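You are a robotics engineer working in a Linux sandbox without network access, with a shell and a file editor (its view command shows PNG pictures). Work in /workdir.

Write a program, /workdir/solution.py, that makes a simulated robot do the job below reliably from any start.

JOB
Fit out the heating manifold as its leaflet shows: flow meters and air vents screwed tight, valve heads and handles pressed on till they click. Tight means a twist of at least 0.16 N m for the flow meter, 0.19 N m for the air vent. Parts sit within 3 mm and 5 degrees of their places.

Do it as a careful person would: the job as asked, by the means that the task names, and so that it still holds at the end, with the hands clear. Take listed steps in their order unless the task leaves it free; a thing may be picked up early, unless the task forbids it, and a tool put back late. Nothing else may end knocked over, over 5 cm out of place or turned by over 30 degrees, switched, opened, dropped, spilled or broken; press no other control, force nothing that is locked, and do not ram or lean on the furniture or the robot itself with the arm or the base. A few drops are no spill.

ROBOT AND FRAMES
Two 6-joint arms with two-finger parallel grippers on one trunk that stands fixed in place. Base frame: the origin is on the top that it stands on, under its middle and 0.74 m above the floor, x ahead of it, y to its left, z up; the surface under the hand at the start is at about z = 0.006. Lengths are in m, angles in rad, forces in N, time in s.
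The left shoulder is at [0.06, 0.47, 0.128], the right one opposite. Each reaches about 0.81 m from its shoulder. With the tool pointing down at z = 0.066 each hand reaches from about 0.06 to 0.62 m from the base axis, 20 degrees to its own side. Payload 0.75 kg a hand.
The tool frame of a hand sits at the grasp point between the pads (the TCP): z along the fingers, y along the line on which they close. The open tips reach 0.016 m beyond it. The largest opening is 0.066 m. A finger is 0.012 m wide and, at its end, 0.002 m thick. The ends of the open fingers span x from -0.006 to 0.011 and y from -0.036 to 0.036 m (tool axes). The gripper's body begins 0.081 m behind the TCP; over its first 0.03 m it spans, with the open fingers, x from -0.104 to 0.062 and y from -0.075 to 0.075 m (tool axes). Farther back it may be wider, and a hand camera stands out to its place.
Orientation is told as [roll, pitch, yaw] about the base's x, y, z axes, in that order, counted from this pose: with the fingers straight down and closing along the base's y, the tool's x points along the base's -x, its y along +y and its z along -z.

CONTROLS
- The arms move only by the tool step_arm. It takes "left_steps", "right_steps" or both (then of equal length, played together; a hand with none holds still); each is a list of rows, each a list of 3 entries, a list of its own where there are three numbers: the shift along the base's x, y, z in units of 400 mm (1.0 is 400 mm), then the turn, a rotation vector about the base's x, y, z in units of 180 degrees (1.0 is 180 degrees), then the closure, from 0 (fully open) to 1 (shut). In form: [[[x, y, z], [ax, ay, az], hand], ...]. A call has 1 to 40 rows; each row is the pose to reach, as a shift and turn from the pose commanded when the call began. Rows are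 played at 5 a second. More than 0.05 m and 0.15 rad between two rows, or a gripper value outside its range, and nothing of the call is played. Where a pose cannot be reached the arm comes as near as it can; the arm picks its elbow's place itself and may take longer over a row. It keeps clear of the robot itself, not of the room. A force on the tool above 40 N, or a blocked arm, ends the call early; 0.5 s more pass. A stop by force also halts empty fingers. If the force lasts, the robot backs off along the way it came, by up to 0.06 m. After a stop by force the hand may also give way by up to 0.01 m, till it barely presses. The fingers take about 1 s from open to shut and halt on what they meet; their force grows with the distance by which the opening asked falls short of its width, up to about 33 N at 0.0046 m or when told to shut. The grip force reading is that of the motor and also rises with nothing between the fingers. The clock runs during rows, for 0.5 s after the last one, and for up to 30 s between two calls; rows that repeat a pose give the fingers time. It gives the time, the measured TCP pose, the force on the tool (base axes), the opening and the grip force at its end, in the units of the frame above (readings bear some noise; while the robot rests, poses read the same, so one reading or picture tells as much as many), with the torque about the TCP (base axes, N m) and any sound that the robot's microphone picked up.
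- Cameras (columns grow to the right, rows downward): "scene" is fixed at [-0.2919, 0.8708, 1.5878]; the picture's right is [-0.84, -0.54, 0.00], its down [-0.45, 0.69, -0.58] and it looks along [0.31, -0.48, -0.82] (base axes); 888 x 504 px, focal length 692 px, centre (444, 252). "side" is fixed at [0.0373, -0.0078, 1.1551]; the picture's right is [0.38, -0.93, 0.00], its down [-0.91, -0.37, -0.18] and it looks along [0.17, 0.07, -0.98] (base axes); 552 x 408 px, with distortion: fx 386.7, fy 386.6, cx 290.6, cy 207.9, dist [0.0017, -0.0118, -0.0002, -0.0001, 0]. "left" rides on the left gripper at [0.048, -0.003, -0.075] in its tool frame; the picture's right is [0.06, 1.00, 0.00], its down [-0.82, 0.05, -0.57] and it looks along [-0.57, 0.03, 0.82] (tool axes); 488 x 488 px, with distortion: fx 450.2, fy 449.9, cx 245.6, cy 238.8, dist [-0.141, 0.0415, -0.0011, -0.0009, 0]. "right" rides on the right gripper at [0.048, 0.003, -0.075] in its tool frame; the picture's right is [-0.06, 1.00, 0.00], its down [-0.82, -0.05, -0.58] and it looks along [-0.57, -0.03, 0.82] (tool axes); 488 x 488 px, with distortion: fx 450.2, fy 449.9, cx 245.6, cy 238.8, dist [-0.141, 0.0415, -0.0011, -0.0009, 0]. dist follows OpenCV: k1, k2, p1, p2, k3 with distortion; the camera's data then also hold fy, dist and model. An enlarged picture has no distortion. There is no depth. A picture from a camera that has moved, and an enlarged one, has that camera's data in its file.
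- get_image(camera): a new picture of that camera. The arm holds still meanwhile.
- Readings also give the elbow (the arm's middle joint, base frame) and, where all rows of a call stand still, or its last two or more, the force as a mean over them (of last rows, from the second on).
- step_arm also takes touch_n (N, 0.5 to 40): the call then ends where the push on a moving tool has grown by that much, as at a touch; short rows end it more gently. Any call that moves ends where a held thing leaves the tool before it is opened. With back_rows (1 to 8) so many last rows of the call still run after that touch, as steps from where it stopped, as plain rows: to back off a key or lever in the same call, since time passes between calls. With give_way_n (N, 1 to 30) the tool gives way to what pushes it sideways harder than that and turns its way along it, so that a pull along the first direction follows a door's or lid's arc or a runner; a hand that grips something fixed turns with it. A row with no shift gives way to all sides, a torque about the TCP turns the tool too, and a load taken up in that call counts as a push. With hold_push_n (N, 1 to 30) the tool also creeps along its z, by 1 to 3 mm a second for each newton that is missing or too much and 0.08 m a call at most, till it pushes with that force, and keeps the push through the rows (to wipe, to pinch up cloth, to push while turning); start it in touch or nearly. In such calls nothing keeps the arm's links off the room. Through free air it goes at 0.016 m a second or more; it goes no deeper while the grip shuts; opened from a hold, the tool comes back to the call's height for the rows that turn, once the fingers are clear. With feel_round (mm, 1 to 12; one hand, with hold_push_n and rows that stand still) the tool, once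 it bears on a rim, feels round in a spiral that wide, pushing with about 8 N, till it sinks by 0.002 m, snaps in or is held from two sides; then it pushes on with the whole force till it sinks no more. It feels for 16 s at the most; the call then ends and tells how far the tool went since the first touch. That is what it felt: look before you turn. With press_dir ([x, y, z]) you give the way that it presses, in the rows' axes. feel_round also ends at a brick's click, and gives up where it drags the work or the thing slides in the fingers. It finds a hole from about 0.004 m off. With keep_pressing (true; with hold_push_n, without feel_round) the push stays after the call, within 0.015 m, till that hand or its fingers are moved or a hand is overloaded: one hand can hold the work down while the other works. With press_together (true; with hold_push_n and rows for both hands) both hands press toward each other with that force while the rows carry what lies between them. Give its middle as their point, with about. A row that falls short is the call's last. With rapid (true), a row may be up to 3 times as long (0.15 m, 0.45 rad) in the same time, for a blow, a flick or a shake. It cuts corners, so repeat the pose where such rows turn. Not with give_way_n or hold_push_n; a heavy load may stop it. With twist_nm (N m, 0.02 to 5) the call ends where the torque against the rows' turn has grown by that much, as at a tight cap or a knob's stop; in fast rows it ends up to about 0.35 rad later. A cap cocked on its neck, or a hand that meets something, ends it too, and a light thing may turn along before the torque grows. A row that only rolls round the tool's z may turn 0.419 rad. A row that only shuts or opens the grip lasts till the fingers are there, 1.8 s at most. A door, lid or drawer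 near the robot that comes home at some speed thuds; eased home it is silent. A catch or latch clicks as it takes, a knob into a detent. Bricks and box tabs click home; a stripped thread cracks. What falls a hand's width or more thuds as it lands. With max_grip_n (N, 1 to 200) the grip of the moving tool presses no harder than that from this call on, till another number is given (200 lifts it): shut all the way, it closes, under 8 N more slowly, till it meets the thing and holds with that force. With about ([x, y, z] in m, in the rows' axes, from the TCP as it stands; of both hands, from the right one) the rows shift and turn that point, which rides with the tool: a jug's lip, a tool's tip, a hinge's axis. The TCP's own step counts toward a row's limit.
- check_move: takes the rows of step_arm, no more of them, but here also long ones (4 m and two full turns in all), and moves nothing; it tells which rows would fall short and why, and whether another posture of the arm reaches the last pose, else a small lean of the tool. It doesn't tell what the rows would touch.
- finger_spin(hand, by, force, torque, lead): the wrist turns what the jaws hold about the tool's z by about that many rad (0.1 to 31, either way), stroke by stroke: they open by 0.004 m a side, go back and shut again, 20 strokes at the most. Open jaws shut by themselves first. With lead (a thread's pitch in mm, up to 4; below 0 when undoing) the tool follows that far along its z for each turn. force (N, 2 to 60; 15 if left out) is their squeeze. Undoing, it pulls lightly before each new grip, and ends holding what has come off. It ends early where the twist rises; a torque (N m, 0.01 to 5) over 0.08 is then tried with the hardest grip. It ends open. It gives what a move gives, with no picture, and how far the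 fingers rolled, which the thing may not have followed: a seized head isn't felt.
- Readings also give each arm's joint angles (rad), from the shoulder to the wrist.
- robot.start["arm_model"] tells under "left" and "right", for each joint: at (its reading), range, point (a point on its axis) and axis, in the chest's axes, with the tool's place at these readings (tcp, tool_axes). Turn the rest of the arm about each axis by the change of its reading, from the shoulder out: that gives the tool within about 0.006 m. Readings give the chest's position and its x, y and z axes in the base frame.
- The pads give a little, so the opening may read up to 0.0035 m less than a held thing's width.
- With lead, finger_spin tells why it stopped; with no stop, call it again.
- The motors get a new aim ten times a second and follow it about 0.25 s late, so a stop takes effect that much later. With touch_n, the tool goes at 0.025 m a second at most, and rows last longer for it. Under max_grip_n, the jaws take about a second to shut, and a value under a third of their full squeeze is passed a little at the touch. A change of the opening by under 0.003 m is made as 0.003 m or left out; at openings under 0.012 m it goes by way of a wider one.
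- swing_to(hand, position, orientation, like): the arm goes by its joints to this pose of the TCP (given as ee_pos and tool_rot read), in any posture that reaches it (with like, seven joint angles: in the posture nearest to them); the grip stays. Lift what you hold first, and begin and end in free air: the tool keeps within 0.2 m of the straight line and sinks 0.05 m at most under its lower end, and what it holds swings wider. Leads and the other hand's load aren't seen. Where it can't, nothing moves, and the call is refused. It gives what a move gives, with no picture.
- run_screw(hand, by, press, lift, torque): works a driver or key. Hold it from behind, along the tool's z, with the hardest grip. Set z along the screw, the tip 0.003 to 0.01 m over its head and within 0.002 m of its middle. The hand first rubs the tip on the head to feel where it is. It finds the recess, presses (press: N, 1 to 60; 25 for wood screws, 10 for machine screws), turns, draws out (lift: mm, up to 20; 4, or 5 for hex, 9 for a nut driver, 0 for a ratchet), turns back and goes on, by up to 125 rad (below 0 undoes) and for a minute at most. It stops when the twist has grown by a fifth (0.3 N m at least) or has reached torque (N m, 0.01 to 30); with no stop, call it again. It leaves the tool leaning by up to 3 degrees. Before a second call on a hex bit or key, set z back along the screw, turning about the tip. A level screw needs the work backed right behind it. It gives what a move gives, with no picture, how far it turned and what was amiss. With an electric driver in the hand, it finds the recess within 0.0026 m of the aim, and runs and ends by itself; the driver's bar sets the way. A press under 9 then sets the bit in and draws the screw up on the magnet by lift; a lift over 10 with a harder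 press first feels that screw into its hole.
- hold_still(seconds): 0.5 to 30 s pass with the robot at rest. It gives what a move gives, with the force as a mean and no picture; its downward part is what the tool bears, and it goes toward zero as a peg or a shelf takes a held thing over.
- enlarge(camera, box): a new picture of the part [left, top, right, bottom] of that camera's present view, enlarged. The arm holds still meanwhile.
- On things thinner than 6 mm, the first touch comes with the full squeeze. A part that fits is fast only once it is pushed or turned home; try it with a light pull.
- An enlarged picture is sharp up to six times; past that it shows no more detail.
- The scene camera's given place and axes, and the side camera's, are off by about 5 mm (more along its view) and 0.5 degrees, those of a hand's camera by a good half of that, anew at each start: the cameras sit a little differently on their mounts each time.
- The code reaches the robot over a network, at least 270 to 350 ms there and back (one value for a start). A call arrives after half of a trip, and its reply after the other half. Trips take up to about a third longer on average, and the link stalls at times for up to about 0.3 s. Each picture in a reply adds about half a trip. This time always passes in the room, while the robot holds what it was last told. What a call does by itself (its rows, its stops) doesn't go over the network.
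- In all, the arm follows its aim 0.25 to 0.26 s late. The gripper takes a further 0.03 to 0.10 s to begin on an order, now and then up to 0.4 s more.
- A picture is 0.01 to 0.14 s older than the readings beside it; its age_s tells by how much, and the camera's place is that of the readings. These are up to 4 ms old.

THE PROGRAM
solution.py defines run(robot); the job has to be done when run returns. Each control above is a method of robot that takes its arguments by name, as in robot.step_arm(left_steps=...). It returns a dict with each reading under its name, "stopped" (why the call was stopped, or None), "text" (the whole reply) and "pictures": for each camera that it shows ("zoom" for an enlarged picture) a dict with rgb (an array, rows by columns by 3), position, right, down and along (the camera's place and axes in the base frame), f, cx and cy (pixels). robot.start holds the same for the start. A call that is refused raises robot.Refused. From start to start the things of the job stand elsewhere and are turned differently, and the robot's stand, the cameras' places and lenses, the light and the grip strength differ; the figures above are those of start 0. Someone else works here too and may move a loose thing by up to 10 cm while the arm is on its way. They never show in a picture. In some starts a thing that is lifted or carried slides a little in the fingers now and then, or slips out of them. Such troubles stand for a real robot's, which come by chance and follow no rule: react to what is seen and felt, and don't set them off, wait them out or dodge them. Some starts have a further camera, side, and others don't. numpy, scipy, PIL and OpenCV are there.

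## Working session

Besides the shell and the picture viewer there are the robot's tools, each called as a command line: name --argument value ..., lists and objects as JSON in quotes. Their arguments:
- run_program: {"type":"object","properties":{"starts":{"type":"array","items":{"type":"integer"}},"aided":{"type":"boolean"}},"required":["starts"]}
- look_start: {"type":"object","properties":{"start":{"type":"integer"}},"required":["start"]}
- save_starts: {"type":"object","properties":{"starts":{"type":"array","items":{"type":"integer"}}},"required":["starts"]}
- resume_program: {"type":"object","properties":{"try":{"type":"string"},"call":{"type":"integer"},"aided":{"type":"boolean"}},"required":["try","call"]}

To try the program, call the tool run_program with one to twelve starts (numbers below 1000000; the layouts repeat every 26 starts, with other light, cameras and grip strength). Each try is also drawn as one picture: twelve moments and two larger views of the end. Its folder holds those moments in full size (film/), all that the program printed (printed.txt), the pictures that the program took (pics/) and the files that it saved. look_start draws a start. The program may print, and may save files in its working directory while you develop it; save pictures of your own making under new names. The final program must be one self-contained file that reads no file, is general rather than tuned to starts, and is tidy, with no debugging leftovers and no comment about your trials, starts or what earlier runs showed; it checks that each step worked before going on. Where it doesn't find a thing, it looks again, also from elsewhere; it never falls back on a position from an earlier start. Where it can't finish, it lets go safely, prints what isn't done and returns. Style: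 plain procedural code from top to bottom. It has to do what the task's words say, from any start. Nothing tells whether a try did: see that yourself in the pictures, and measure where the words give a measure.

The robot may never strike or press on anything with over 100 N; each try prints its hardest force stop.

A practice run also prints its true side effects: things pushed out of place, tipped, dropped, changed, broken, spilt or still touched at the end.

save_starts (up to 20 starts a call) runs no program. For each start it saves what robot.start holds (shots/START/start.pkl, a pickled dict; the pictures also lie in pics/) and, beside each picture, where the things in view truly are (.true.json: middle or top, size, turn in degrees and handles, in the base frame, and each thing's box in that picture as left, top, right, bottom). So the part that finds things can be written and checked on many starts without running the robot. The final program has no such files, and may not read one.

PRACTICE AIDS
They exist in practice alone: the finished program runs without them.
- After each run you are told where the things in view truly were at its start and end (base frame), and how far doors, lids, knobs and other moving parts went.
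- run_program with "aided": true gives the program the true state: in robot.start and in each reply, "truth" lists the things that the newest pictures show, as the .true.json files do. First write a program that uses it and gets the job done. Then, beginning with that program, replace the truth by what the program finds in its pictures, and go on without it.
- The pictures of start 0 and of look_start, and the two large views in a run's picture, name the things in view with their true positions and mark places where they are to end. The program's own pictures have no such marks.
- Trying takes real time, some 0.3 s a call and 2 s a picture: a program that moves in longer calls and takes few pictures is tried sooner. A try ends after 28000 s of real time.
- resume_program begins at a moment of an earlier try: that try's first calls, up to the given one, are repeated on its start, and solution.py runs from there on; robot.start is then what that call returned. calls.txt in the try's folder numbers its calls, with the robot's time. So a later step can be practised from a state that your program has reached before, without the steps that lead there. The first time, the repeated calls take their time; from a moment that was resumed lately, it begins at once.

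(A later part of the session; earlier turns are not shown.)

```bash
cd /workdir && cat src/l_fasten.py src/m_run.py src/x_dev.py
```

```text
# ---------------------------------------------------------------- fitting parts

# How far above its perch a part is clear of its seat, and how far above it when it stands on the seat's rim.
CLEAR = {"flow meter": 0.018, "air vent": 0.003, "valve head": 0.0105, "red handle": 0.009, "blue handle": 0.009}
RIM = {"flow meter": 0.0025, "air vent": 0.003, "valve head": 0.006, "red handle": 0.008, "blue handle": 0.008}
# For screwed parts: the twist to reach (N m), the height of the fingertips above the part's middle, the width there.
THREADS = {"flow meter": (0.16, -0.003, 0.0266), "air vent": (0.19, 0.008, 0.034)}
TOP = {"valve head": 0.0275, "red handle": 0.005, "blue handle": 0.005}


def perch_of(seat):
    return shift(PERCH[seat.kind] * Z) @ seat.pose


def upright_tool(hand, seat):
    """The tool pose, turned as little as may be, that puts the held part on the seat's perch."""
    part = S.arms[hand].held
    pose = tool_now(hand) @ part.grip
    if is_handle(part.kind):
        rot = max(turned_about_axis(part.kind, seat.pose)[:, :3, :3], key=lambda rot: rot[:, 0] @ pose[:3, 0])
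    else:
        rot = turn(unit(np.cross(pose[:3, 2], Z)) * angle_between(pose[:3, 2], Z)) @ pose[:3, :3]
    return frame(rot, perch_of(seat)[:3, 3]) @ invert(part.grip)


def off_perch(hand, seat):
    return (tool_now(hand) @ S.arms[hand].held.grip - perch_of(seat))[:3, 3]


def rests_on(seat, pose):
    """Whether a part in this pose has gone onto or into the seat."""
    off = carry(pose, -0.015 * Z) - carry(perch_of(seat), -0.015 * Z)
    return length(off[:2]) < 0.0035 and -0.004 - PERCH[seat.kind] < off[2] < max(0.55 * RIM[seat.kind], 0.002) and pose[2, 2] > 0.98


def feel_in(hand):
    """Feel round under a light push till the held part sinks in."""
    play(hand, [S.arms[hand].aim] * 3, hold_push_n=5, feel_round=4, press_dir=(S.manifold[:3, :3] @ -Z).tolist())


def lower_onto(hand, seat):
    """From above the seat, lower the held part till it touches; gives whether the arm can."""
    part, clear, rim = S.arms[hand].held, CLEAR[seat.kind], RIM[seat.kind]
    for height in (clear + 0.012, clear + 0.006):
        goal, foot = upright_tool(hand, seat), carry(part.grip, -0.02 * Z)
        if rate_puts(hand, part.width, goal[None])[0][0] < 0:
            note('no longer fits')
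            return False
        glide(hand, shift(height * Z) @ goal, 0.008, touch_n=10)
        if height > clear + 0.01 and not look_in_hand(hand):
            return False
    settle(hand, shift(height * Z) @ goal, 0.001, 5, foot)
    if clear > rim + 0.005:
        glide(hand, shift((rim + 0.005) * Z) @ goal, 0.004, touch_n=4)
        settle(hand, shift((rim + 0.005) * Z) @ goal, 0.001, 5, foot)
    note('above', np.round(off_perch(hand, seat) * 1000, 1))
    checkpoint('above seat')
    glide(hand, shift(-0.005 * Z) @ goal, 0.002, touch_n=4)
    note('touch', np.round(off_perch(hand, seat) * 1000, 1))
    return True


def set_on_seat(hand):
    """Set the held part on a seat and let go of it; gives whether that worked."""
    part, sounds = S.arms[hand].held, len(S.heard)
    for _ in range(4):
        way = way_to_seat(hand, part.kind, part.grip)
        if not (way and way.merit > 0.6 and travel(hand, way.joints[0]) and look_in_hand(hand)):
            return False
        note('to seat', np.round(way.seat.pose[:2, 3], 3), round(way.merit, 2), np.round(way.joints[2], 2))
        if lower_onto(hand, way.seat):
            if look_in_hand(hand) and not rests_on(way.seat, tool_now(hand) @ part.grip):
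                feel_in(hand)
                note('felt', np.round(off_perch(hand, way.seat) * 1000, 1))
                look_in_hand(hand)
            if still_held(hand) and rests_on(way.seat, tool_now(hand) @ part.grip):
                note('rests', np.round(off_perch(hand, way.seat) * 1000, 1))
                way.seat.state = "fast" if part.kind in TOP and "snap" in S.heard[sounds:] else "loose"
                let_go(hand)
                return True
            glide(hand, shift((CLEAR[part.kind] + 0.02) * Z) @ tool_now(hand), 0.005)
        if not still_held(hand):
            break
    return False


def way_from_above(seat, tips, opening, headings):
    """The hand, tool pose and postures for working on a seat from straight above, leaning only for want of reach."""
    ways = []
    for hand, lean in product(HANDS, (0, 0.04, 0.08, 0.13)):
        side = np.cross(Z, unit((carry(S.arms[hand].base, shoulder(hand)) - tips) * [1, 1, 0]))
        tools = np.array([spin(lean * side, tips) @ pointing(tips + FINGER[0, 0] * Z, heading) for heading in headings])
        hovers = shift(0.04 * Z) @ spin(0.15 * (lean > 0) * side, tips) @ tools
        merits, postures = rate_paths(hand, np.stack([hovers, tools], 1), opening, obstacles(seat), 0.0005)
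        ways += [Record(merit=merit - 5 * lean, hand=hand, tool=tool, joints=joints)
                 for merit, tool, joints in zip(merits, tools, postures) if merit > 0]
    return ways


def seen_on_seat(view, seat):
    """The pose in which the view clearly shows the seat's part on or near it, or None."""
    solids, blockers = SHAPES[seat.kind], fixtures(seat)
    shifts = np.array(list(product(STEPS[9:-9], STEPS[9:-9], STEPS[::3] + 0.009)))
    fits = [fit_outline([view], solids, start, [0.003] * 3 + [0.05] * 3, CLOSE_REACHES, 0.0015, blockers)
            for start in [perch_of(seat), seat.pose] + likely_poses(view, solids, perch_of(seat)[None], shifts, blockers, 4)]
    fit = max(fits, key=lambda fit: fit.share * fit.count ** 0.3)
    note('on seat', round(fit.share, 2), fit.count, np.round((fit.pose - seat.pose)[:3, 3] * 1000, 1), np.round(np.degrees(turn_of(fit.pose @ invert(seat.pose))), 1))
    note(*keep(view, placed(SHAPES[seat.kind], fit.pose), 'seat'))
    return fit.pose if fit.share > 0.5 and fit.count > 80 else None


def come_from_above(seat, way, opening):
    """Bring the hand over the seat; gives whether it got there and the part was not seen to stand amiss."""
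    if not arrive(way.hand, way.joints[0], opening):
        return False
    pose = seen_on_seat(look(way.hand), seat)
    if pose is not None and not rests_on(seat, shift(-0.002 * Z) @ pose):
        note('amiss')
        S.parts.append(Record(kind=seat.kind, pose=pose, failures=0))
        seat.state = "empty"
    return seat.state != "empty"


def find_seat_empty(seat):
    note('seat is empty')
    seat.state, S.last_seen = "empty", seat.pose[:3, 3]


def go_back_up(way):
    now = joints_now(way.hand)
    follow(way.hand, between(now, np.append(way.joints[0, :5], now[5])), 0.01)


def roll(hand, by):
    """Turn the tool about its own z, clockwise as seen from behind; gives the twist against that."""
    aim, count = S.arms[hand].aim, int(abs(by) / 0.4) + 1
    reply = play(hand, [aim @ spin(angle * Z) for angle in np.linspace(0, by, count + 1)[1:]])
    return -read_pose(hand, reply)[:3, 2] @ reply[hand + "_ft_torque"]


def room_to_roll(hand):
    return 2.6 - SIDE[hand] * joints_now(hand)[5]


def screw_tight(seat):
    """Run the part down its thread with a light grip, then tighten it with a firm one."""
    needed, height, width = THREADS[seat.kind]
    opening, tips = width + 0.007, seat.pose[:3, 3] + (height + 0.002) * Z
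    ways = way_from_above(seat, tips, opening, CIRCLE)
    way = max(ways, key=lambda way: way.merit - 0.03 * SIDE[way.hand] * way.joints[1, 5], default=None)
    if not (way and come_from_above(seat, way, opening + 0.008)):
        return
    hand = way.hand
    note('screw', hand, round(way.merit, 2), np.round(way.joints[1], 2))
    glide(hand, shift(0.012 * Z) @ way.tool, 0.008)
    settle(hand, shift(0.012 * Z) @ way.tool, 0.0015, 3)
    glide(hand, way.tool, 0.004)
    settle(hand, way.tool, 0.001, 4)
    checkpoint('to screw')
    turned, twist, free, firm = 0.0, 0.0, None, False
    while turned < 32 and seat.state != "fast":
        set_opening(hand, opening)
        roll(hand, room_to_roll(hand) - 5.2)
        set_opening(hand, 0, max_grip_n=200 if firm else 14)
        if grip_width(hand) < 0.005:
            find_seat_empty(seat)
        if abs(grip_width(hand) - width) > 0.006:
            break
        while room_to_roll(hand) > 0.3 and seat.state != "fast":
            step = min(np.clip((1.8 * needed - twist) / 0.7, 0.1, 0.4) if firm else 2.6 if turned else 0.8, room_to_roll(hand))
            reading = roll(hand, step)
            free = min(reading, 0.1) if free is None else free
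            turned, twist = turned + step, reading - free
            note('twist', round(turned, 1), round(reading, 3), round(twist, 3), firm, np.round(tool_now(hand)[:3, 3] * 1000, 1), grip_width(hand))
            if twist > 1.6 * needed:
                seat.state = "fast"
            elif not firm and (twist > 0.07 or turned > 15):
                firm = True
                set_opening(hand, 0, max_grip_n=200)
    checkpoint('screwed')
    set_opening(hand, opening + 0.004, max_grip_n=200)
    go_back_up(way)


def press_home(seat):
    """Press the part straight down with the fingertips, harder and harder, till it clicks."""
    tips = seat.pose[:3, 3] + TOP[seat.kind] * Z
    way = max(way_from_above(seat, tips, 0.01, CIRCLE[::18] if is_handle(seat.kind) else CIRCLE), key=lambda way: way.merit, default=None)
    if not (way and come_from_above(seat, way, 0.03)):
        return
    hand, sounds, goal = way.hand, len(S.heard), way.tool @ shift(-PAD_X * X)
    set_opening(hand, 0.008)
    glide(hand, shift(0.016 * Z) @ goal, 0.008)
    settle(hand, shift(0.016 * Z) @ goal, 0.001, 4, FINGER[0, 0] * Z)
    glide(hand, shift(-0.003 * Z) @ goal, 0.003, touch_n=3)
    note('top', np.round((tool_now(hand) - goal)[:3, 3] * 1000, 1))
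    # Each joint is aimed past its place by as much as it will yield, so that the tips do not stray sideways.
    joints, touching = joints_now(hand), solve_linkage(hand, S.arms[hand].aim, bend_now(hand))
    tips = (tool_at(hand, np.vstack([joints, joints + 1e-5 * np.eye(6)])) @ shift(FINGER[0, 0] * Z))[:, 2, 3]
    yielding = (tips[0] - tips[1:]) / 1e-5 / STIFFNESS
    for force in (8, 14, 19, 24, 28, 32, 36):
        stopped = play(hand, [linkage(hand, touching + force * yielding)[0]] * 3)["stopped"]
        note('pressed', force, np.round((tool_now(hand) - goal)[:3, 3] * 1000, 1), S.last[hand + "_wrist_force"], S.heard[sounds:])
        if "snap" in S.heard[sounds:]:
            seat.state = "fast"
        elif (tool_now(hand) - goal)[2, 3] < -0.007:
            find_seat_empty(seat)
        if stopped or seat.state != "loose":
            break
    play(hand, [linkage(hand, touching)[0]])
    go_back_up(way)


# ---------------------------------------------------------------- the job

def find_missing():
    """Look for parts that are not accounted for: first near where one was last seen, then everywhere."""
    if all_found():
        return
    S.views, target = [], np.append(S.last_seen[:2], 0.02)
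    options = [(hand, *option) for hand in HANDS for option in zip(*stations_for(hand, target, (0.26, 0.32)))]
    taken = []
    while options and len(taken) < 3 and not all_found():
        hand, joints, direction, _ = max(options, key=lambda o: o[3] + o[2][2] - 0.1 * np.abs(o[1] - joints_now(o[0])).max()
                                         - sum(o[2] @ other for other in taken))
        taken.append(direction)
        view = look_from(hand, joints)
        if view:
            notice([view])
    survey()


def move_part(parts, direct):
    """Take one of these parts and set it on a seat, or lay it by for a better grip; gives whether there was a way."""
    choice = choose_pick(parts, direct) if parts else None
    if choice:
        part, hand, way = choice
        if pick_up(hand, part, way):
            if look_in_hand(hand) and direct and abs(grip_width(hand) + 0.002 - SITES[part.kind][0][0]) < 0.003:
                set_on_seat(hand)
            rid_hand(hand)
    return bool(choice)


def rid_hand(hand):
    for _ in range(3):
        if S.arms[hand].held and still_held(hand):
            lay_by(hand)


def hemmed_in(part):
    """Whether the parts that get fitted before this one would leave no good way to take it."""
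    rank = list(HOMES).index
    solids = fixtures() + solids_of([seat for seat in S.seats if rank(seat.kind) <= rank(part.kind)]
                                    + [other for other in S.parts if other is not part and rank(other.kind) >= rank(part.kind)])
    merit = max((way.merit for hand, site in product(HANDS, SITES[part.kind]) for way in ways_to_pick(hand, part, site, solids).values()), default=0)
    note('later', part.kind, np.round(part.pose[:3, 3] * 1000), round(merit, 2))
    return merit < 1.2


def clear_ahead():
    """Move the parts that lie in tight places to the free bench, while there is room to reach them."""
    for _ in range(6):
        tight = [part for part in S.parts if length(part.pose[:2, 3] * [1, 0.6]) < 0.16 and hemmed_in(part)]
        if not any(move_part([part], False) for part in tight):
            return
        find_missing()


def fit_all(kind):
    """Put parts of this kind on all of their seats and make each fast; gives whether that worked."""
    seats, fresh_looks = [seat for seat in S.seats if seat.kind == kind], 0
    for _ in range(14 + 5 * len(seats)):
        checkpoint('next')
        loose = [seat for seat in seats if seat.state == "loose"]
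        if any(S.arms[hand].held for hand in HANDS) or fresh_looks > 2:
            break
        if loose:
            (screw_tight if kind in THREADS else press_home)(loose[0])
            note('SEAT', kind, loose[0].state)
        elif empty_seats(kind):
            if sum(part.kind == kind for part in S.parts) < len(empty_seats(kind)):
                find_missing()
            if not move_part([part for part in S.parts if part.kind == kind], True):
                note('look afresh')
                S.parts, fresh_looks = [], fresh_looks + 1
    return all(seat.state == "fast" for seat in seats)


def fit_out():
    if not get_bearings():
        print("The manifold could not be made out.")
        return
    find_parts()
    clear_ahead()
    for kind in HOMES:
        if not fit_all(kind):
            return


def withdraw():
    for hand in HANDS:
        if S.manifold is not None:
            rid_hand(hand)
            park(hand)


def run(robot):
    wake(robot)
    for stage in (fit_out, withdraw):
        try:
            stage()
        except robot.Refused as refusal:
            print("The robot refused a move:", refusal)
    for seat in S.seats:
        if seat.state != "fast":
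            print(f"Not done: a {seat.kind} is {'missing' if seat.state == 'empty' else 'loose'}.")


import pickle, os, time
np.set_printoptions(precision=4, suppress=True, linewidth=220)
LOG = open('log.txt', 'a'); NCALL = [0]; NPIC = [0]; ACT = ['left']
def note(*a):
    print(f'[{NCALL[0]}]', *a, file=LOG, flush=True)
def say(*a):
    print(f'[{NCALL[0]}]', *a); note(*a)
_call = call
def call(name, **k):
    os.makedirs('states', exist_ok=True); save_state(f'states/{NCALL[0]:04d}')
    NCALL[0] += 1
    r = _call(name, **k)
    if r.get('pictures'): NPIC[0] += 1
    extra = {a: b for a, b in r.items() if a not in S.robot.start and 'joints allow' not in a and a not in ('truth', 'pictures', 'stops so far') and 'mean force' not in a and 'stopped in' not in a}
    short = {a: (len(b) if 'steps' in a else b) for a, b in k.items() if a not in ('position', 'orientation', 'like')}
    h = ACT[0] = k.get('hand') or ('left' if 'left_steps' in k else 'right' if 'right_steps' in k else ACT[0])
    st = '' if 'left_ee_pos' not in r else f"p={np.round(tool_now(h)[:3,3]*1000,1)} F={r[h+'_wrist_force']} T={r[h+'_ft_torque']} w={r[h+'_grip_width']} ff={r[h+'_finger_force']}"
    note('  >', name, short, st, 'STOPPED ' + str(r['stopped'])[:90] if r.get('stopped') else '', extra or '', f'pic {NPIC[0]}' if r.get('pictures') else '')
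    if 'truth' in r: S.truth = r['truth']
    return r
def save_state(name):
    d = {k: v for k, v in vars(S).items() if k not in ('robot', 'views', 'fixed', 'truth')}
    d['last'] = {k: x for k, x in S.last.items() if k != 'pictures'}
    pickle.dump((d, NCALL[0]), open(name + '.pkl', 'wb'))
def load_state(robot, path):
    d, NCALL[0] = pickle.load(open(path, 'rb')); vars(S).update(d); S.robot = robot; S.views = []
    S.known_merits = {}
    for p in S.parts: p.failures = getattr(p, 'failures', 0)
    if not hasattr(S, 'seats'): S.heard = []; S.seats = [Record(kind=kind, pose=pose, state="empty") for kind in HOMES for pose in HOMES[kind]]
_hand_view = hand_view
def hand_view(hand, picture, opening):
    v = _hand_view(hand, picture, opening)
    os.makedirs('views', exist_ok=True)
    d = {k: x for k, x in vars(S).items() if k not in ('robot', 'last', 'arms', 'views', 'fixed', 'truth')}
    d['arms'] = {h: Record(**{k: x for k, x in vars(a).items() if k != 'sightings'}) for h, a in S.arms.items()}
    d['last'] = {k: x for k, x in S.last.items() if k != 'pictures'}
    pickle.dump((hand, {k: (cv2.imencode('.png', x)[1] if k == 'rgb' else x) for k, x in picture.items()}, opening, d), open(f'views/{NCALL[0]:04d}.pkl', 'wb'))
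    return v
def checkpoint(name=''):
    os.makedirs('states', exist_ok=True); save_state(f'states/{NCALL[0]:04d}'); note('checkpoint', name)
def keep(view, solids, tag=''):
    im = view.rgb[..., ::-1].copy()
    for u in seen_outline(view, solids, [], 0.0012)[1]: im[int(u[1] + .5), int(u[0] + .5)] = (0, 255, 0)
    e = view.free & ~(cv2.erode(view.free.astype('u1'), np.ones((3, 3))) > 0); im[e] = (255, 0, 255)
    cv2.putText(im, f'{NCALL[0]} {tag}', (4, 22), 0, 0.8, (0, 255, 255), 2); os.makedirs('spy', exist_ok=True); cv2.imwrite(f'spy/{NCALL[0]:04d}_h.jpg', im)
    return ()
_note = note
def note(*a):
    if a: _note(*a)
```

```bash
cd /workdir && cat src/d_vision.py src/h_parts.py
```

```text
# ---------------------------------------------------------------- pictures

CLOSE_REACHES = (7, 5, 3, 2, 2)  # pixels, from round to round of a fit
STEPS = np.arange(-0.015, 0.0151, 0.001)


def camera_pose(picture):
    return frame(np.column_stack([picture["right"], picture["down"], picture["along"]]), picture["position"])


def project(view, points):
    local = (points - view.pose[:3, 3]) @ view.pose[:3, :3]
    return local[..., :2] / np.maximum(local[..., 2:], 1e-3) * view.f + view.centre


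def rays_through(view, pixels):
    return np.insert((pixels - view.centre) / view.f, 2, 1, -1) @ view.pose[:3, :3].T


def drop_onto(view, pixels, height):
    """The points at this height that the pixels show."""
    rays, eye = rays_through(view, pixels), view.pose[:3, 3]
    return eye + rays * (height - eye[2]) / np.minimum(rays[..., 2:], -1e-3)


def paint(view, clouds, grow=0):
    """A mask of the picture that the convex hulls of these point clouds cover."""
    mask = np.zeros(view.free.shape, np.uint8)
    for cloud in clouds:
        depth = (cloud - view.pose[:3, 3]) @ view.pose[:3, 2] - 0.012
        front, back = cloud[depth > 0], cloud[depth <= 0]
        part = (depth[depth > 0, None] / (depth[depth > 0, None] - depth[depth <= 0]))[..., None]
        cloud = np.vstack([front, (front[:, None] + part * (back - front[:, None])).reshape(-1, 3)])
        if len(cloud):
            cv2.fillConvexPoly(mask, cv2.convexHull(project(view, cloud).round().astype(np.int32)), 1)
    return cv2.dilate(mask, cv2.getStructuringElement(cv2.MORPH_ELLIPSE, (2 * grow + 1,) * 2)) > 0


def make_view(picture, pose):
    """A picture freed of its distortion, with the place of its camera."""
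    rgb, f, margin = picture["rgb"], picture["f"], 20 * ("dist" in picture)
    centre = np.array([picture["cx"], picture["cy"]]) - 0.5
    lens = np.array([[f, 0, centre[0]], [0, picture.get("fy", f), centre[1]], [0, 0, 1]])
    centre = centre + margin
    size = np.array(rgb.shape[1::-1])
    u, v = cv2.initUndistortRectifyMap(lens, np.array(picture.get("dist", np.zeros(5))), None,
                                       np.array([[f, 0, centre[0]], [0, f, centre[1]], [0, 0, 1]]),
                                       tuple(size + 2 * margin), cv2.CV_32FC1)
    rgb = cv2.remap(rgb, u, v, cv2.INTER_CUBIC, borderMode=cv2.BORDER_REPLICATE)
    return Record(rgb=rgb, tone=cv2.GaussianBlur(np.sqrt(rgb.astype(np.float32) / 255 + 0.02), (0, 0), 0.8),
                  f=f, centre=centre, pose=pose, free=(u > 2) & (v > 2) & (u < size[0] - 3) & (v < size[1] - 3))


def hand_view(hand, picture, opening):
    arm, joints = S.arms[hand], joints_now(hand)
    tool = tool_at(hand, joints)
    view = make_view(picture, tool @ arm.mount)
    view.hand, view.joints, view.tool, view.whole = hand, joints, tool, view.free
    fingers = [carry(tool, finger) for finger in finger_points(opening)]
    view.free = view.whole & ~paint(view, fingers, int(arm.doubt * view.f / 0.1))
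    return view


def is_free(view, pixels):
    size = np.array(view.free.shape[::-1])
    u, v = np.moveaxis(np.clip(pixels.round(), 0, size - 1).astype(int), -1, 0)
    return view.free[v, u]


def seen_outline(view, solids, blockers, step):
    """The visible points of the solids' outline, their pixels and their normals in the picture."""
    eye = view.pose[:3, 3]
    points, tangents = outline(solids, eye, step)
    pixels = project(view, points)
    keep = is_free(view, pixels) & (points[:, 2] > 0.0005)
    keep[keep] = ~hidden(solids + blockers, eye, points[keep])
    along = unit(project(view, points + 1e-4 * tangents) - pixels)
    return points[keep], pixels[keep], along[keep, ::-1] * [-1, 1]


def sample(image, pixels):
    return cv2.remap(image, pixels.astype(np.float32), None, cv2.INTER_LINEAR, borderMode=cv2.BORDER_REPLICATE)


def nearest_edges(view, pixels, normals, reach):
    """For each pixel, how far along its normal the likeliest edge lies, and whether there is one."""
    t = np.arange(-reach - 1, reach + 1.01, 0.5)
    across = pixels[:, None] + t[:, None] * normals[:, None]
    tone = sum(sample(view.tone, across + a * normals[:, None, ::-1] * [1, -1]) for a in (-1.5, 0, 1.5)) / 3
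    slope = length(tone[:, 2:] - tone[:, :-2])
    before, here, after = slope[:, :-2], slope[:, 1:-1], slope[:, 2:]
    merit = ((here >= after) & (here > before)) * np.sqrt(here) * np.exp(-0.85 * (t[2:-2] / reach) ** 2)
    best = (np.arange(len(pixels)), merit.argmax(1))
    before, here, after = before[best], here[best], after[best]
    offset = t[2:-2][best[1]] + 0.25 * (before - after) / np.minimum(before - 2 * here + after, -1e-6)
    return offset, (here > 0.02) & (merit[best] > 0)


def nudged(pose, change, axes):
    return frame(turn(axes @ change[3:]) @ pose[:3, :3], pose[:3, 3] + axes @ change[:3])


def fit_outline(views, solids, start, doubt, reaches, step, blockers=(), axes=np.eye(3)):
    """Pull the solids' pose onto the edges in the views.

    doubt: by how much start may be off, in shifts along and turns about the axes.
    Gives the pose, the share of the outline that lies on edges, its length, and how sure the fit is.
    """
    change, prior = np.zeros(6), np.diag(np.array(doubt, float) ** -2)
    fit = Record(pose=start, share=0.0, count=0, sureness=prior)
    for reach in reaches:
        rows, offsets, found = [], [], []
        for view in views:
            points, pixels, normals = seen_outline(view, placed(solids, fit.pose), list(blockers), step)
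            if len(points):
                depth = (points - view.pose[:3, 3]) @ view.pose[:3, 2]
                pull = np.column_stack([normals * view.f, -(normals * (pixels - view.centre)).sum(1)])
                pull = pull @ view.pose[:3, :3].T / depth[:, None]
                rows.append(np.hstack([pull @ axes, np.cross(points - fit.pose[:3, 3], pull) @ axes]))
                offset, good = nearest_edges(view, pixels, normals, reach)
                offsets.append(offset)
                found.append(good)
        if sum(map(len, rows)) < 10:
            return Record(pose=start, share=0.0, count=0, sureness=prior)
        rows, offsets, found = np.vstack(rows), np.hstack(offsets), np.hstack(found)
        scale, move = max(reach / 4, 0.5), np.zeros(6)
        for _ in range(8):
            weight = found / (1 + ((rows @ move - offsets) / scale) ** 2) ** 2 / (3 * scale) ** 2
            sureness = rows.T @ (rows * weight[:, None]) + prior
            move = np.linalg.solve(sureness, rows.T @ (weight * offsets) - prior @ change)
        change += move
        fit = Record(pose=nudged(start, change, axes), count=len(rows), sureness=sureness,
                     share=np.mean(found & (np.abs(rows @ move - offsets) < 2 * scale)))
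    return fit


def edge_maps(view, shrink):
    """How much each pixel of the shrunk picture looks like an edge, for eight directions."""
    tone = cv2.resize(view.tone, None, fx=1 / shrink, fy=1 / shrink, interpolation=cv2.INTER_AREA)
    gx, gy = cv2.Sobel(tone, cv2.CV_32F, 1, 0) / 8, cv2.Sobel(tone, cv2.CV_32F, 0, 1) / 8
    xx, xy, yy = (gx * gx).sum(2), (gx * gy).sum(2), (gy * gy).sum(2)
    strength, direction = 1 - 0.02 / (np.sqrt(xx + yy) + 0.02), np.arctan2(2 * xy, xx - yy) / 2
    free = cv2.resize(view.free.astype(np.float32), tone.shape[1::-1], interpolation=cv2.INTER_AREA) > 0.99
    maps = [cv2.dilate(strength * np.cos(direction - i * np.pi / 8) ** 16, np.ones((3, 3))) for i in range(8)]
    return np.array([(cv2.GaussianBlur(m, (0, 0), 0.8) - cv2.blur(m, (15, 15))) * free for m in maps])


def direction_bins(normals):
    return np.round(np.arctan2(normals[:, 1], normals[:, 0]) / np.pi * 8).astype(int) % 8


def likely_poses(view, solids, poses, shifts, blockers, count):
    """Of the poses, each moved by each of the shifts, some unlike ones whose outline lies best on edges."""
    maps, scores = edge_maps(view, 2), np.zeros((len(poses), len(shifts)))
    for score, pose in zip(scores, poses):
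        points, _, normals = seen_outline(view, placed(solids, pose), blockers, 0.002)
        u, v = np.moveaxis(np.clip(project(view, points + shifts[:, None]) / 2 + 0.25, 0, len(maps[0]) - 1).astype(int), -1, 0)
        score += maps[direction_bins(normals), v, u].sum(1) / (len(points) + 30) ** 0.7
    chosen = []
    for _ in range(count):
        i, j = np.unravel_index(scores.argmax(), scores.shape)
        chosen.append(shift(shifts[j]) @ poses[i])
        alike = length(turn_of(poses @ invert(poses[i]))) < 0.1
        scores[np.ix_(alike, length(shifts - shifts[j]) < 0.0025)] = -np.inf
    return chosen


def slide_outline(view, solids, poses, span, step, blockers=(), shrink=2):
    """Slide the outline for each pose over the picture by up to span (rad); gives scores and the best poses."""
    n = int(span * view.f / shrink)
    maps, results = np.pad(edge_maps(view, shrink), ((0, 0), (n + 1, n + 1), (n + 1, n + 1))), []
    for pose in poses:
        _, pixels, normals = seen_outline(view, placed(solids, pose), list(blockers), step)
        if len(pixels) < 10:
            continue
        bins = direction_bins(normals)
        weights = (np.bincount(bins, minlength=8) + 10.0) ** -0.5
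        score = np.zeros((2 * n + 1, 2 * n + 1), np.float32)
        for (u, v), i in zip(np.round((pixels + 0.5) / shrink + 0.5).astype(int), bins):
            score += weights[i] * maps[i, v:v + 2 * n + 1, u:u + 2 * n + 1]
        v, u = np.unravel_index(score.argmax(), score.shape)
        old, new = unit(rays_through(view, pixels.mean(0) + np.array([[0, 0], [u - n, v - n]]) * shrink))
        results.append((score.max(), spin(np.cross(old, new), view.pose[:3, 3]) @ pose))
    return sorted(results, key=lambda r: -r[0])


# ---------------------------------------------------------------- making out the parts

# Mean and spread of log(red / green), log(blue / green) and log(green), each against the bench's.
TINTS = {"bench": ((0, 0, -0.1), (0.05, 0.06, 0.22)), "shadow": ((0, -0.03, -0.6), (0.07, 0.1, 0.35)),
         "wood": ((0.27, -0.3, 0.1), (0.08, 0.13, 0.5)), "brass": ((0.3, -0.95, -0.1), (0.12, 0.35, 0.5)),
         "red": ((1.1, -0.05, -0.7), (0.35, 0.15, 0.5)), "blue": ((-0.55, 0.55, -0.3), (0.25, 0.2, 0.4)),
         "white": ((0.03, 0.02, 0.5), (0.06, 0.08, 0.22)), "grey": ((0.02, 0.06, 0.25), (0.06, 0.08, 0.22)),
         "dark": ((0, 0, -0.9), (0.15, 0.2, 0.4)), "clear": ((0.05, 0.05, 0.1), (0.1, 0.1, 0.25))}
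KEY_TINT = {"flow meter": "red", "air vent": "brass", "valve head": "white", "red handle": "red", "blue handle": "blue"}
LYING_HEIGHT = {"flow meter": 0.013, "air vent": 0.0165, "valve head": 0.02, "red handle": 0.008, "blue handle": 0.008}


def spot_leaflet():
    """The leaflet's pose: where its white face stands out most from what lies round it."""
    up, t = unit(LEAFLET_SLOPE), np.linspace(0.02, 0.98, 24)[:, None]
    sides = [((t - 0.5) * 0.42 * Y, up), (t * LEAFLET_SLOPE / 2 - 0.21 * Y, Y), (t * LEAFLET_SLOPE / 2 + 0.21 * Y, -Y)]
    best = np.array([0.15, 0.03, 0])
    for step, counts in ((0.008, (12, 16, 3)), (0.002, (4, 4, 4))):
        tries = best + step * np.array(list(product(*(range(-n, n + 1) for n in counts)))) * [1, 1, 4]
        poses, score = frame(about(2, tries[:, 2]), tries * [1, 1, 0]), 0
        for view, sign in product(S.views, (1, -1)):
            points = np.vstack([edge + sign * (0.002 + step / 2) * inward for edge, inward in sides])
            pixels = project(view, points @ np.swapaxes(poses[:, :3, :3], 1, 2) + poses[:, None, :3, 3])
            white = np.where(is_free(view, pixels), sample(view.tone.min(2), pixels), np.nan)
            if sign < 0:
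                score = score + np.nansum(np.clip(inside - white, -0.1, 0.1), 1)
            inside = white
        best = tries[score.argmax()]
    return poses[score.argmax()]


def weigh_tints(view):
    """Add to the view, at half size, the odds of each pixel's showing each of the parts' tints."""
    cells, eye = S.cells[S.cells[:, 2] < 0.02] * [1, 1, 0], view.pose[:3, 3]
    rgb = cv2.resize(view.rgb.astype(np.float32), None, fx=0.5, fy=0.5, interpolation=cv2.INTER_AREA) + 6
    pixels = project(view, cells)
    pixels = pixels[is_free(view, pixels) & ~hidden(fixtures(), eye, cells)]
    samples = S.arms[view.hand].bench_tints
    if len(pixels) > 12:
        samples.append(np.log(np.median(sample(rgb, pixels[None] / 2)[0], 0)))
    bench = np.median(samples, 0) if samples else np.log([125, 123, 115])
    bench += samples[-1][1] - bench[1] if len(pixels) > 12 else 0
    r, g, b = np.moveaxis(np.log(rgb) - bench, -1, 0)
    tint = np.dstack([r - g, b - g, g]).astype(np.float32)
    chance = {name: (1 + (((tint - np.float32(mean)) / np.float32(spread)) ** 2).sum(2) / 8) ** -5.5 / np.prod(spread)
              for name, (mean, spread) in TINTS.items()}
    ground = 0.5 * chance["bench"] + 0.2 * chance["shadow"] + 0.3 * chance["wood"] + 0.1
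    view.open = (view.free & ~paint(view, [corners_of(s) for s in fixtures()[2:] if s.half], 2))[::2, ::2]
    view.odds = np.array([np.clip(np.log((chance[name] + 0.1) / ground), -2, 3) * view.open for name in TINTS], np.float16)


def drawn(view, solids):
    """Sample pixels (at half size) that the solids cover, the tint meant for each, and the area each stands for."""
    eye, corners = view.pose[:3, 3], np.vstack([corners_of(s) for s in solids])
    depth = (corners.mean(0) - eye) @ view.pose[:3, 2]
    stride = max(round(0.002 * view.f / max(depth, 0.05) / 2), 1)
    extent = np.clip(project(view, corners) / 2, 0, np.array(view.open.shape[::-1]) - 1).astype(int)
    pixels = np.stack(np.meshgrid(*map(np.arange, extent.min(0), extent.max(0), (stride, stride))), -1).reshape(-1, 2)
    entries = np.array([ray_entry(s, eye, rays_through(view, 2 * pixels + 0.5)) for s in solids])
    hit = np.isfinite(entries).any(0)
    tints = np.array([list(TINTS).index(s.colour) for s in solids])[entries.argmin(0)]
    return pixels[hit], tints[hit], (2 * stride * depth / view.f) ** 2


def likeness(view, kind, pose):
    """The odds summed over the area (cm2) where the part would show, and that area."""
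    pixels, tints, area = drawn(view, placed(SHAPES[kind], pose))
    u, v = pixels.T
    return np.array([view.odds[tints, v, u].sum(dtype=float), view.open[v, u].sum()]) * area * 1e4


def ground_under(point):
    return max([0.0] + [2 * s.half for s in MANIFOLD[:2] if distance_to(s, point * [1, 1, 0]) < 0.001])


def resting_poses(kind, point):
    """The ways in which the part may rest with its middle over point."""
    low, high = np.array([(p.min(), p.max()) for p in [np.vstack([corners_of(s) for s in SHAPES[kind]])[:, 2]]])[0]
    ground, handle = ground_under(point), is_handle(kind)
    near_edge = min(abs(distance_to(s, point * [1, 1, 0] + s.half * Z)) for s in MANIFOLD[:2]) < 0.03
    ways = [(np.pi / 2 + lean, LYING_HEIGHT[kind] + abs(lean) * 0.015, 24) for lean in (0, -0.35, 0.35)[:1 + 2 * near_edge]]
    ways += [(0, -low, 24 if handle else 1), (np.pi, high, 24 if handle else 1)]
    return [frame(turn(yaw * Z) @ turn(tilt * X), (*point[:2], ground + height))
            for tilt, height, count in ways for yaw in np.arange(count) * 2 * np.pi / count]


def slide_tints(view, kind, pose, span=0.02):
    """Slide the part, keeping its height, to where the tints suit it best; gives the odds and the pose."""
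    pixels, tints, area = drawn(view, placed(SHAPES[kind], pose))
    steps = np.unique(np.round(np.linspace(-1, 1, 15) * span * view.f / length(pose[:3, 3] - view.pose[:3, 3]) / 2).astype(int))
    moves = np.array(list(product(steps, steps)))
    u, v = np.moveaxis(np.clip(pixels + moves[:, None], 0, np.array(view.open.shape[::-1]) - 1), -1, 0)
    odds = view.odds[tints, v, u].sum(1, dtype=float) * area * 1e4
    middle = drop_onto(view, project(view, pose[:3, 3]) + 2 * moves[odds.argmax()], pose[2, 3])
    return odds.max(), frame(pose[:3, :3], middle)


def blobs(view, tint):
    """Where patches of this tint lie that no known part accounts for, and their areas (cm2)."""
    known = paint(view, [corners_of(s) for s in part_solids()], 5)[::2, ::2]
    odds = view.odds[list(TINTS).index(tint)]
    mask = cv2.morphologyEx(((odds > 1.5) & ~known).astype(np.uint8), cv2.MORPH_OPEN, np.ones((3, 3)))
    _, _, stats, middles = cv2.connectedComponentsWithStats(mask)
    points = drop_onto(view, 2 * middles[1:] + 0.5, 0.018)
    areas = stats[1:, 4] * (2 * (points - view.pose[:3, 3]) @ view.pose[:3, 2] / view.f) ** 2 * 1e4
    return [(point, area) for point, area in zip(points, areas)
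            if 1.2 < area < 60 and length(S.cells - point).min() < 0.03]


def views_of(point, views, most=4):
    """The views that show the point best."""
    def worth(view):
        ring = project(view, point + 0.025 * np.vstack([np.eye(3), -np.eye(3), np.zeros(3)]))
        u, v = np.clip(ring / 2, 0, np.array(view.open.shape[::-1]) - 1).astype(int).T
        return view.open[v, u].mean() ** 2 / length(point - view.pose[:3, 3])
    return [view for view in sorted(views, key=worth)[::-1][:most] if worth(view) > 0.4]


def fit_part(kind, pose, views, reaches=(6, 4, 3, 2)):
    """Fit a part's pose to the views; adds how well its tints suit them."""
    doubt = [0.006, 0.006, 0.0015, 0.04, 0.04, 0.15]
    fit = fit_outline(views, SHAPES[kind], pose, doubt, reaches, 0.002, fixtures())
    odds, area = sum(likeness(view, kind, fit.pose) for view in views)
    fit.kind, fit.odds, fit.area = kind, odds / (area + 1), area
    fit.merit = odds / len(views) * fit.share
    return fit


def refit_part(kind, pose, views):
    """The best fit of a part that lies somewhere near this pose."""
    turned = shift(pose[:3, 3]) @ frame(about(2, np.linspace(-0.3, 0.3, 9))) @ frame(pose[:3, :3])
    starts = likely_poses(views[0], SHAPES[kind], turned, 1.3 * np.array(list(product(STEPS, STEPS, [0]))), fixtures(), 7)
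    return max((fit_part(kind, start, views, CLOSE_REACHES) for start in [pose] + starts),
               key=lambda fit: fit.share * fit.count ** 0.3 * (4 + fit.odds))


def identify(point, tint, views):
    """The part that best accounts for a patch of tint at point."""
    views = views_of(point, views)
    if not views:
        return None
    fits = []
    for kind in (kind for kind in SHAPES if KEY_TINT[kind] == tint):
        poses = [slide_tints(views[0], kind, pose, 0.03)[1] for pose in resting_poses(kind, point)]
        poses.sort(key=lambda pose: -sum(likeness(view, kind, pose)[0] for view in views))
        fits += [fit_part(kind, pose, views) for pose in poses[:5]]
    best = max(fits, key=lambda fit: fit.merit)
    return refit_part(best.kind, best.pose, views)


def convincing(fit):
    return fit.share > (0.35 if fit.odds > 0.8 else 0.55) and fit.odds > -0.3 and fit.area > (4 if is_handle(fit.kind) else 8)


def strike_off(part):
    S.parts = [other for other in S.parts if other is not part]


def notice(views):
    """Add the loose parts that these new views show for the first time."""
    for view in views:
        weigh_tints(view)
    seeds = [(area / length(point - view.pose[:3, 3]), tint, point)
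             for view in views for tint in set(KEY_TINT.values()) for point, area in blobs(view, tint)]
    tried = []
    for _, tint, point in sorted(seeds, key=lambda seed: -seed[0]):
        if all(distance_to(s, point) > 0.012 for s in part_solids()) and all(t != tint or length(p - point) > 0.015 for t, p in tried):
            tried.append((tint, point))
            fit = identify(point, tint, S.views)
            if fit and convincing(fit) and all(length(p.pose[:3, 3] - fit.pose[:3, 3]) > 0.018 for p in S.parts):
                note('found', fit.kind, np.round(fit.pose[:3, 3] * 1000), np.round(fit.pose[:3, 2], 2), round(fit.odds, 2), round(fit.share, 2), round(fit.area))
                S.parts.append(Record(kind=fit.kind, pose=fit.pose, failures=0))
```

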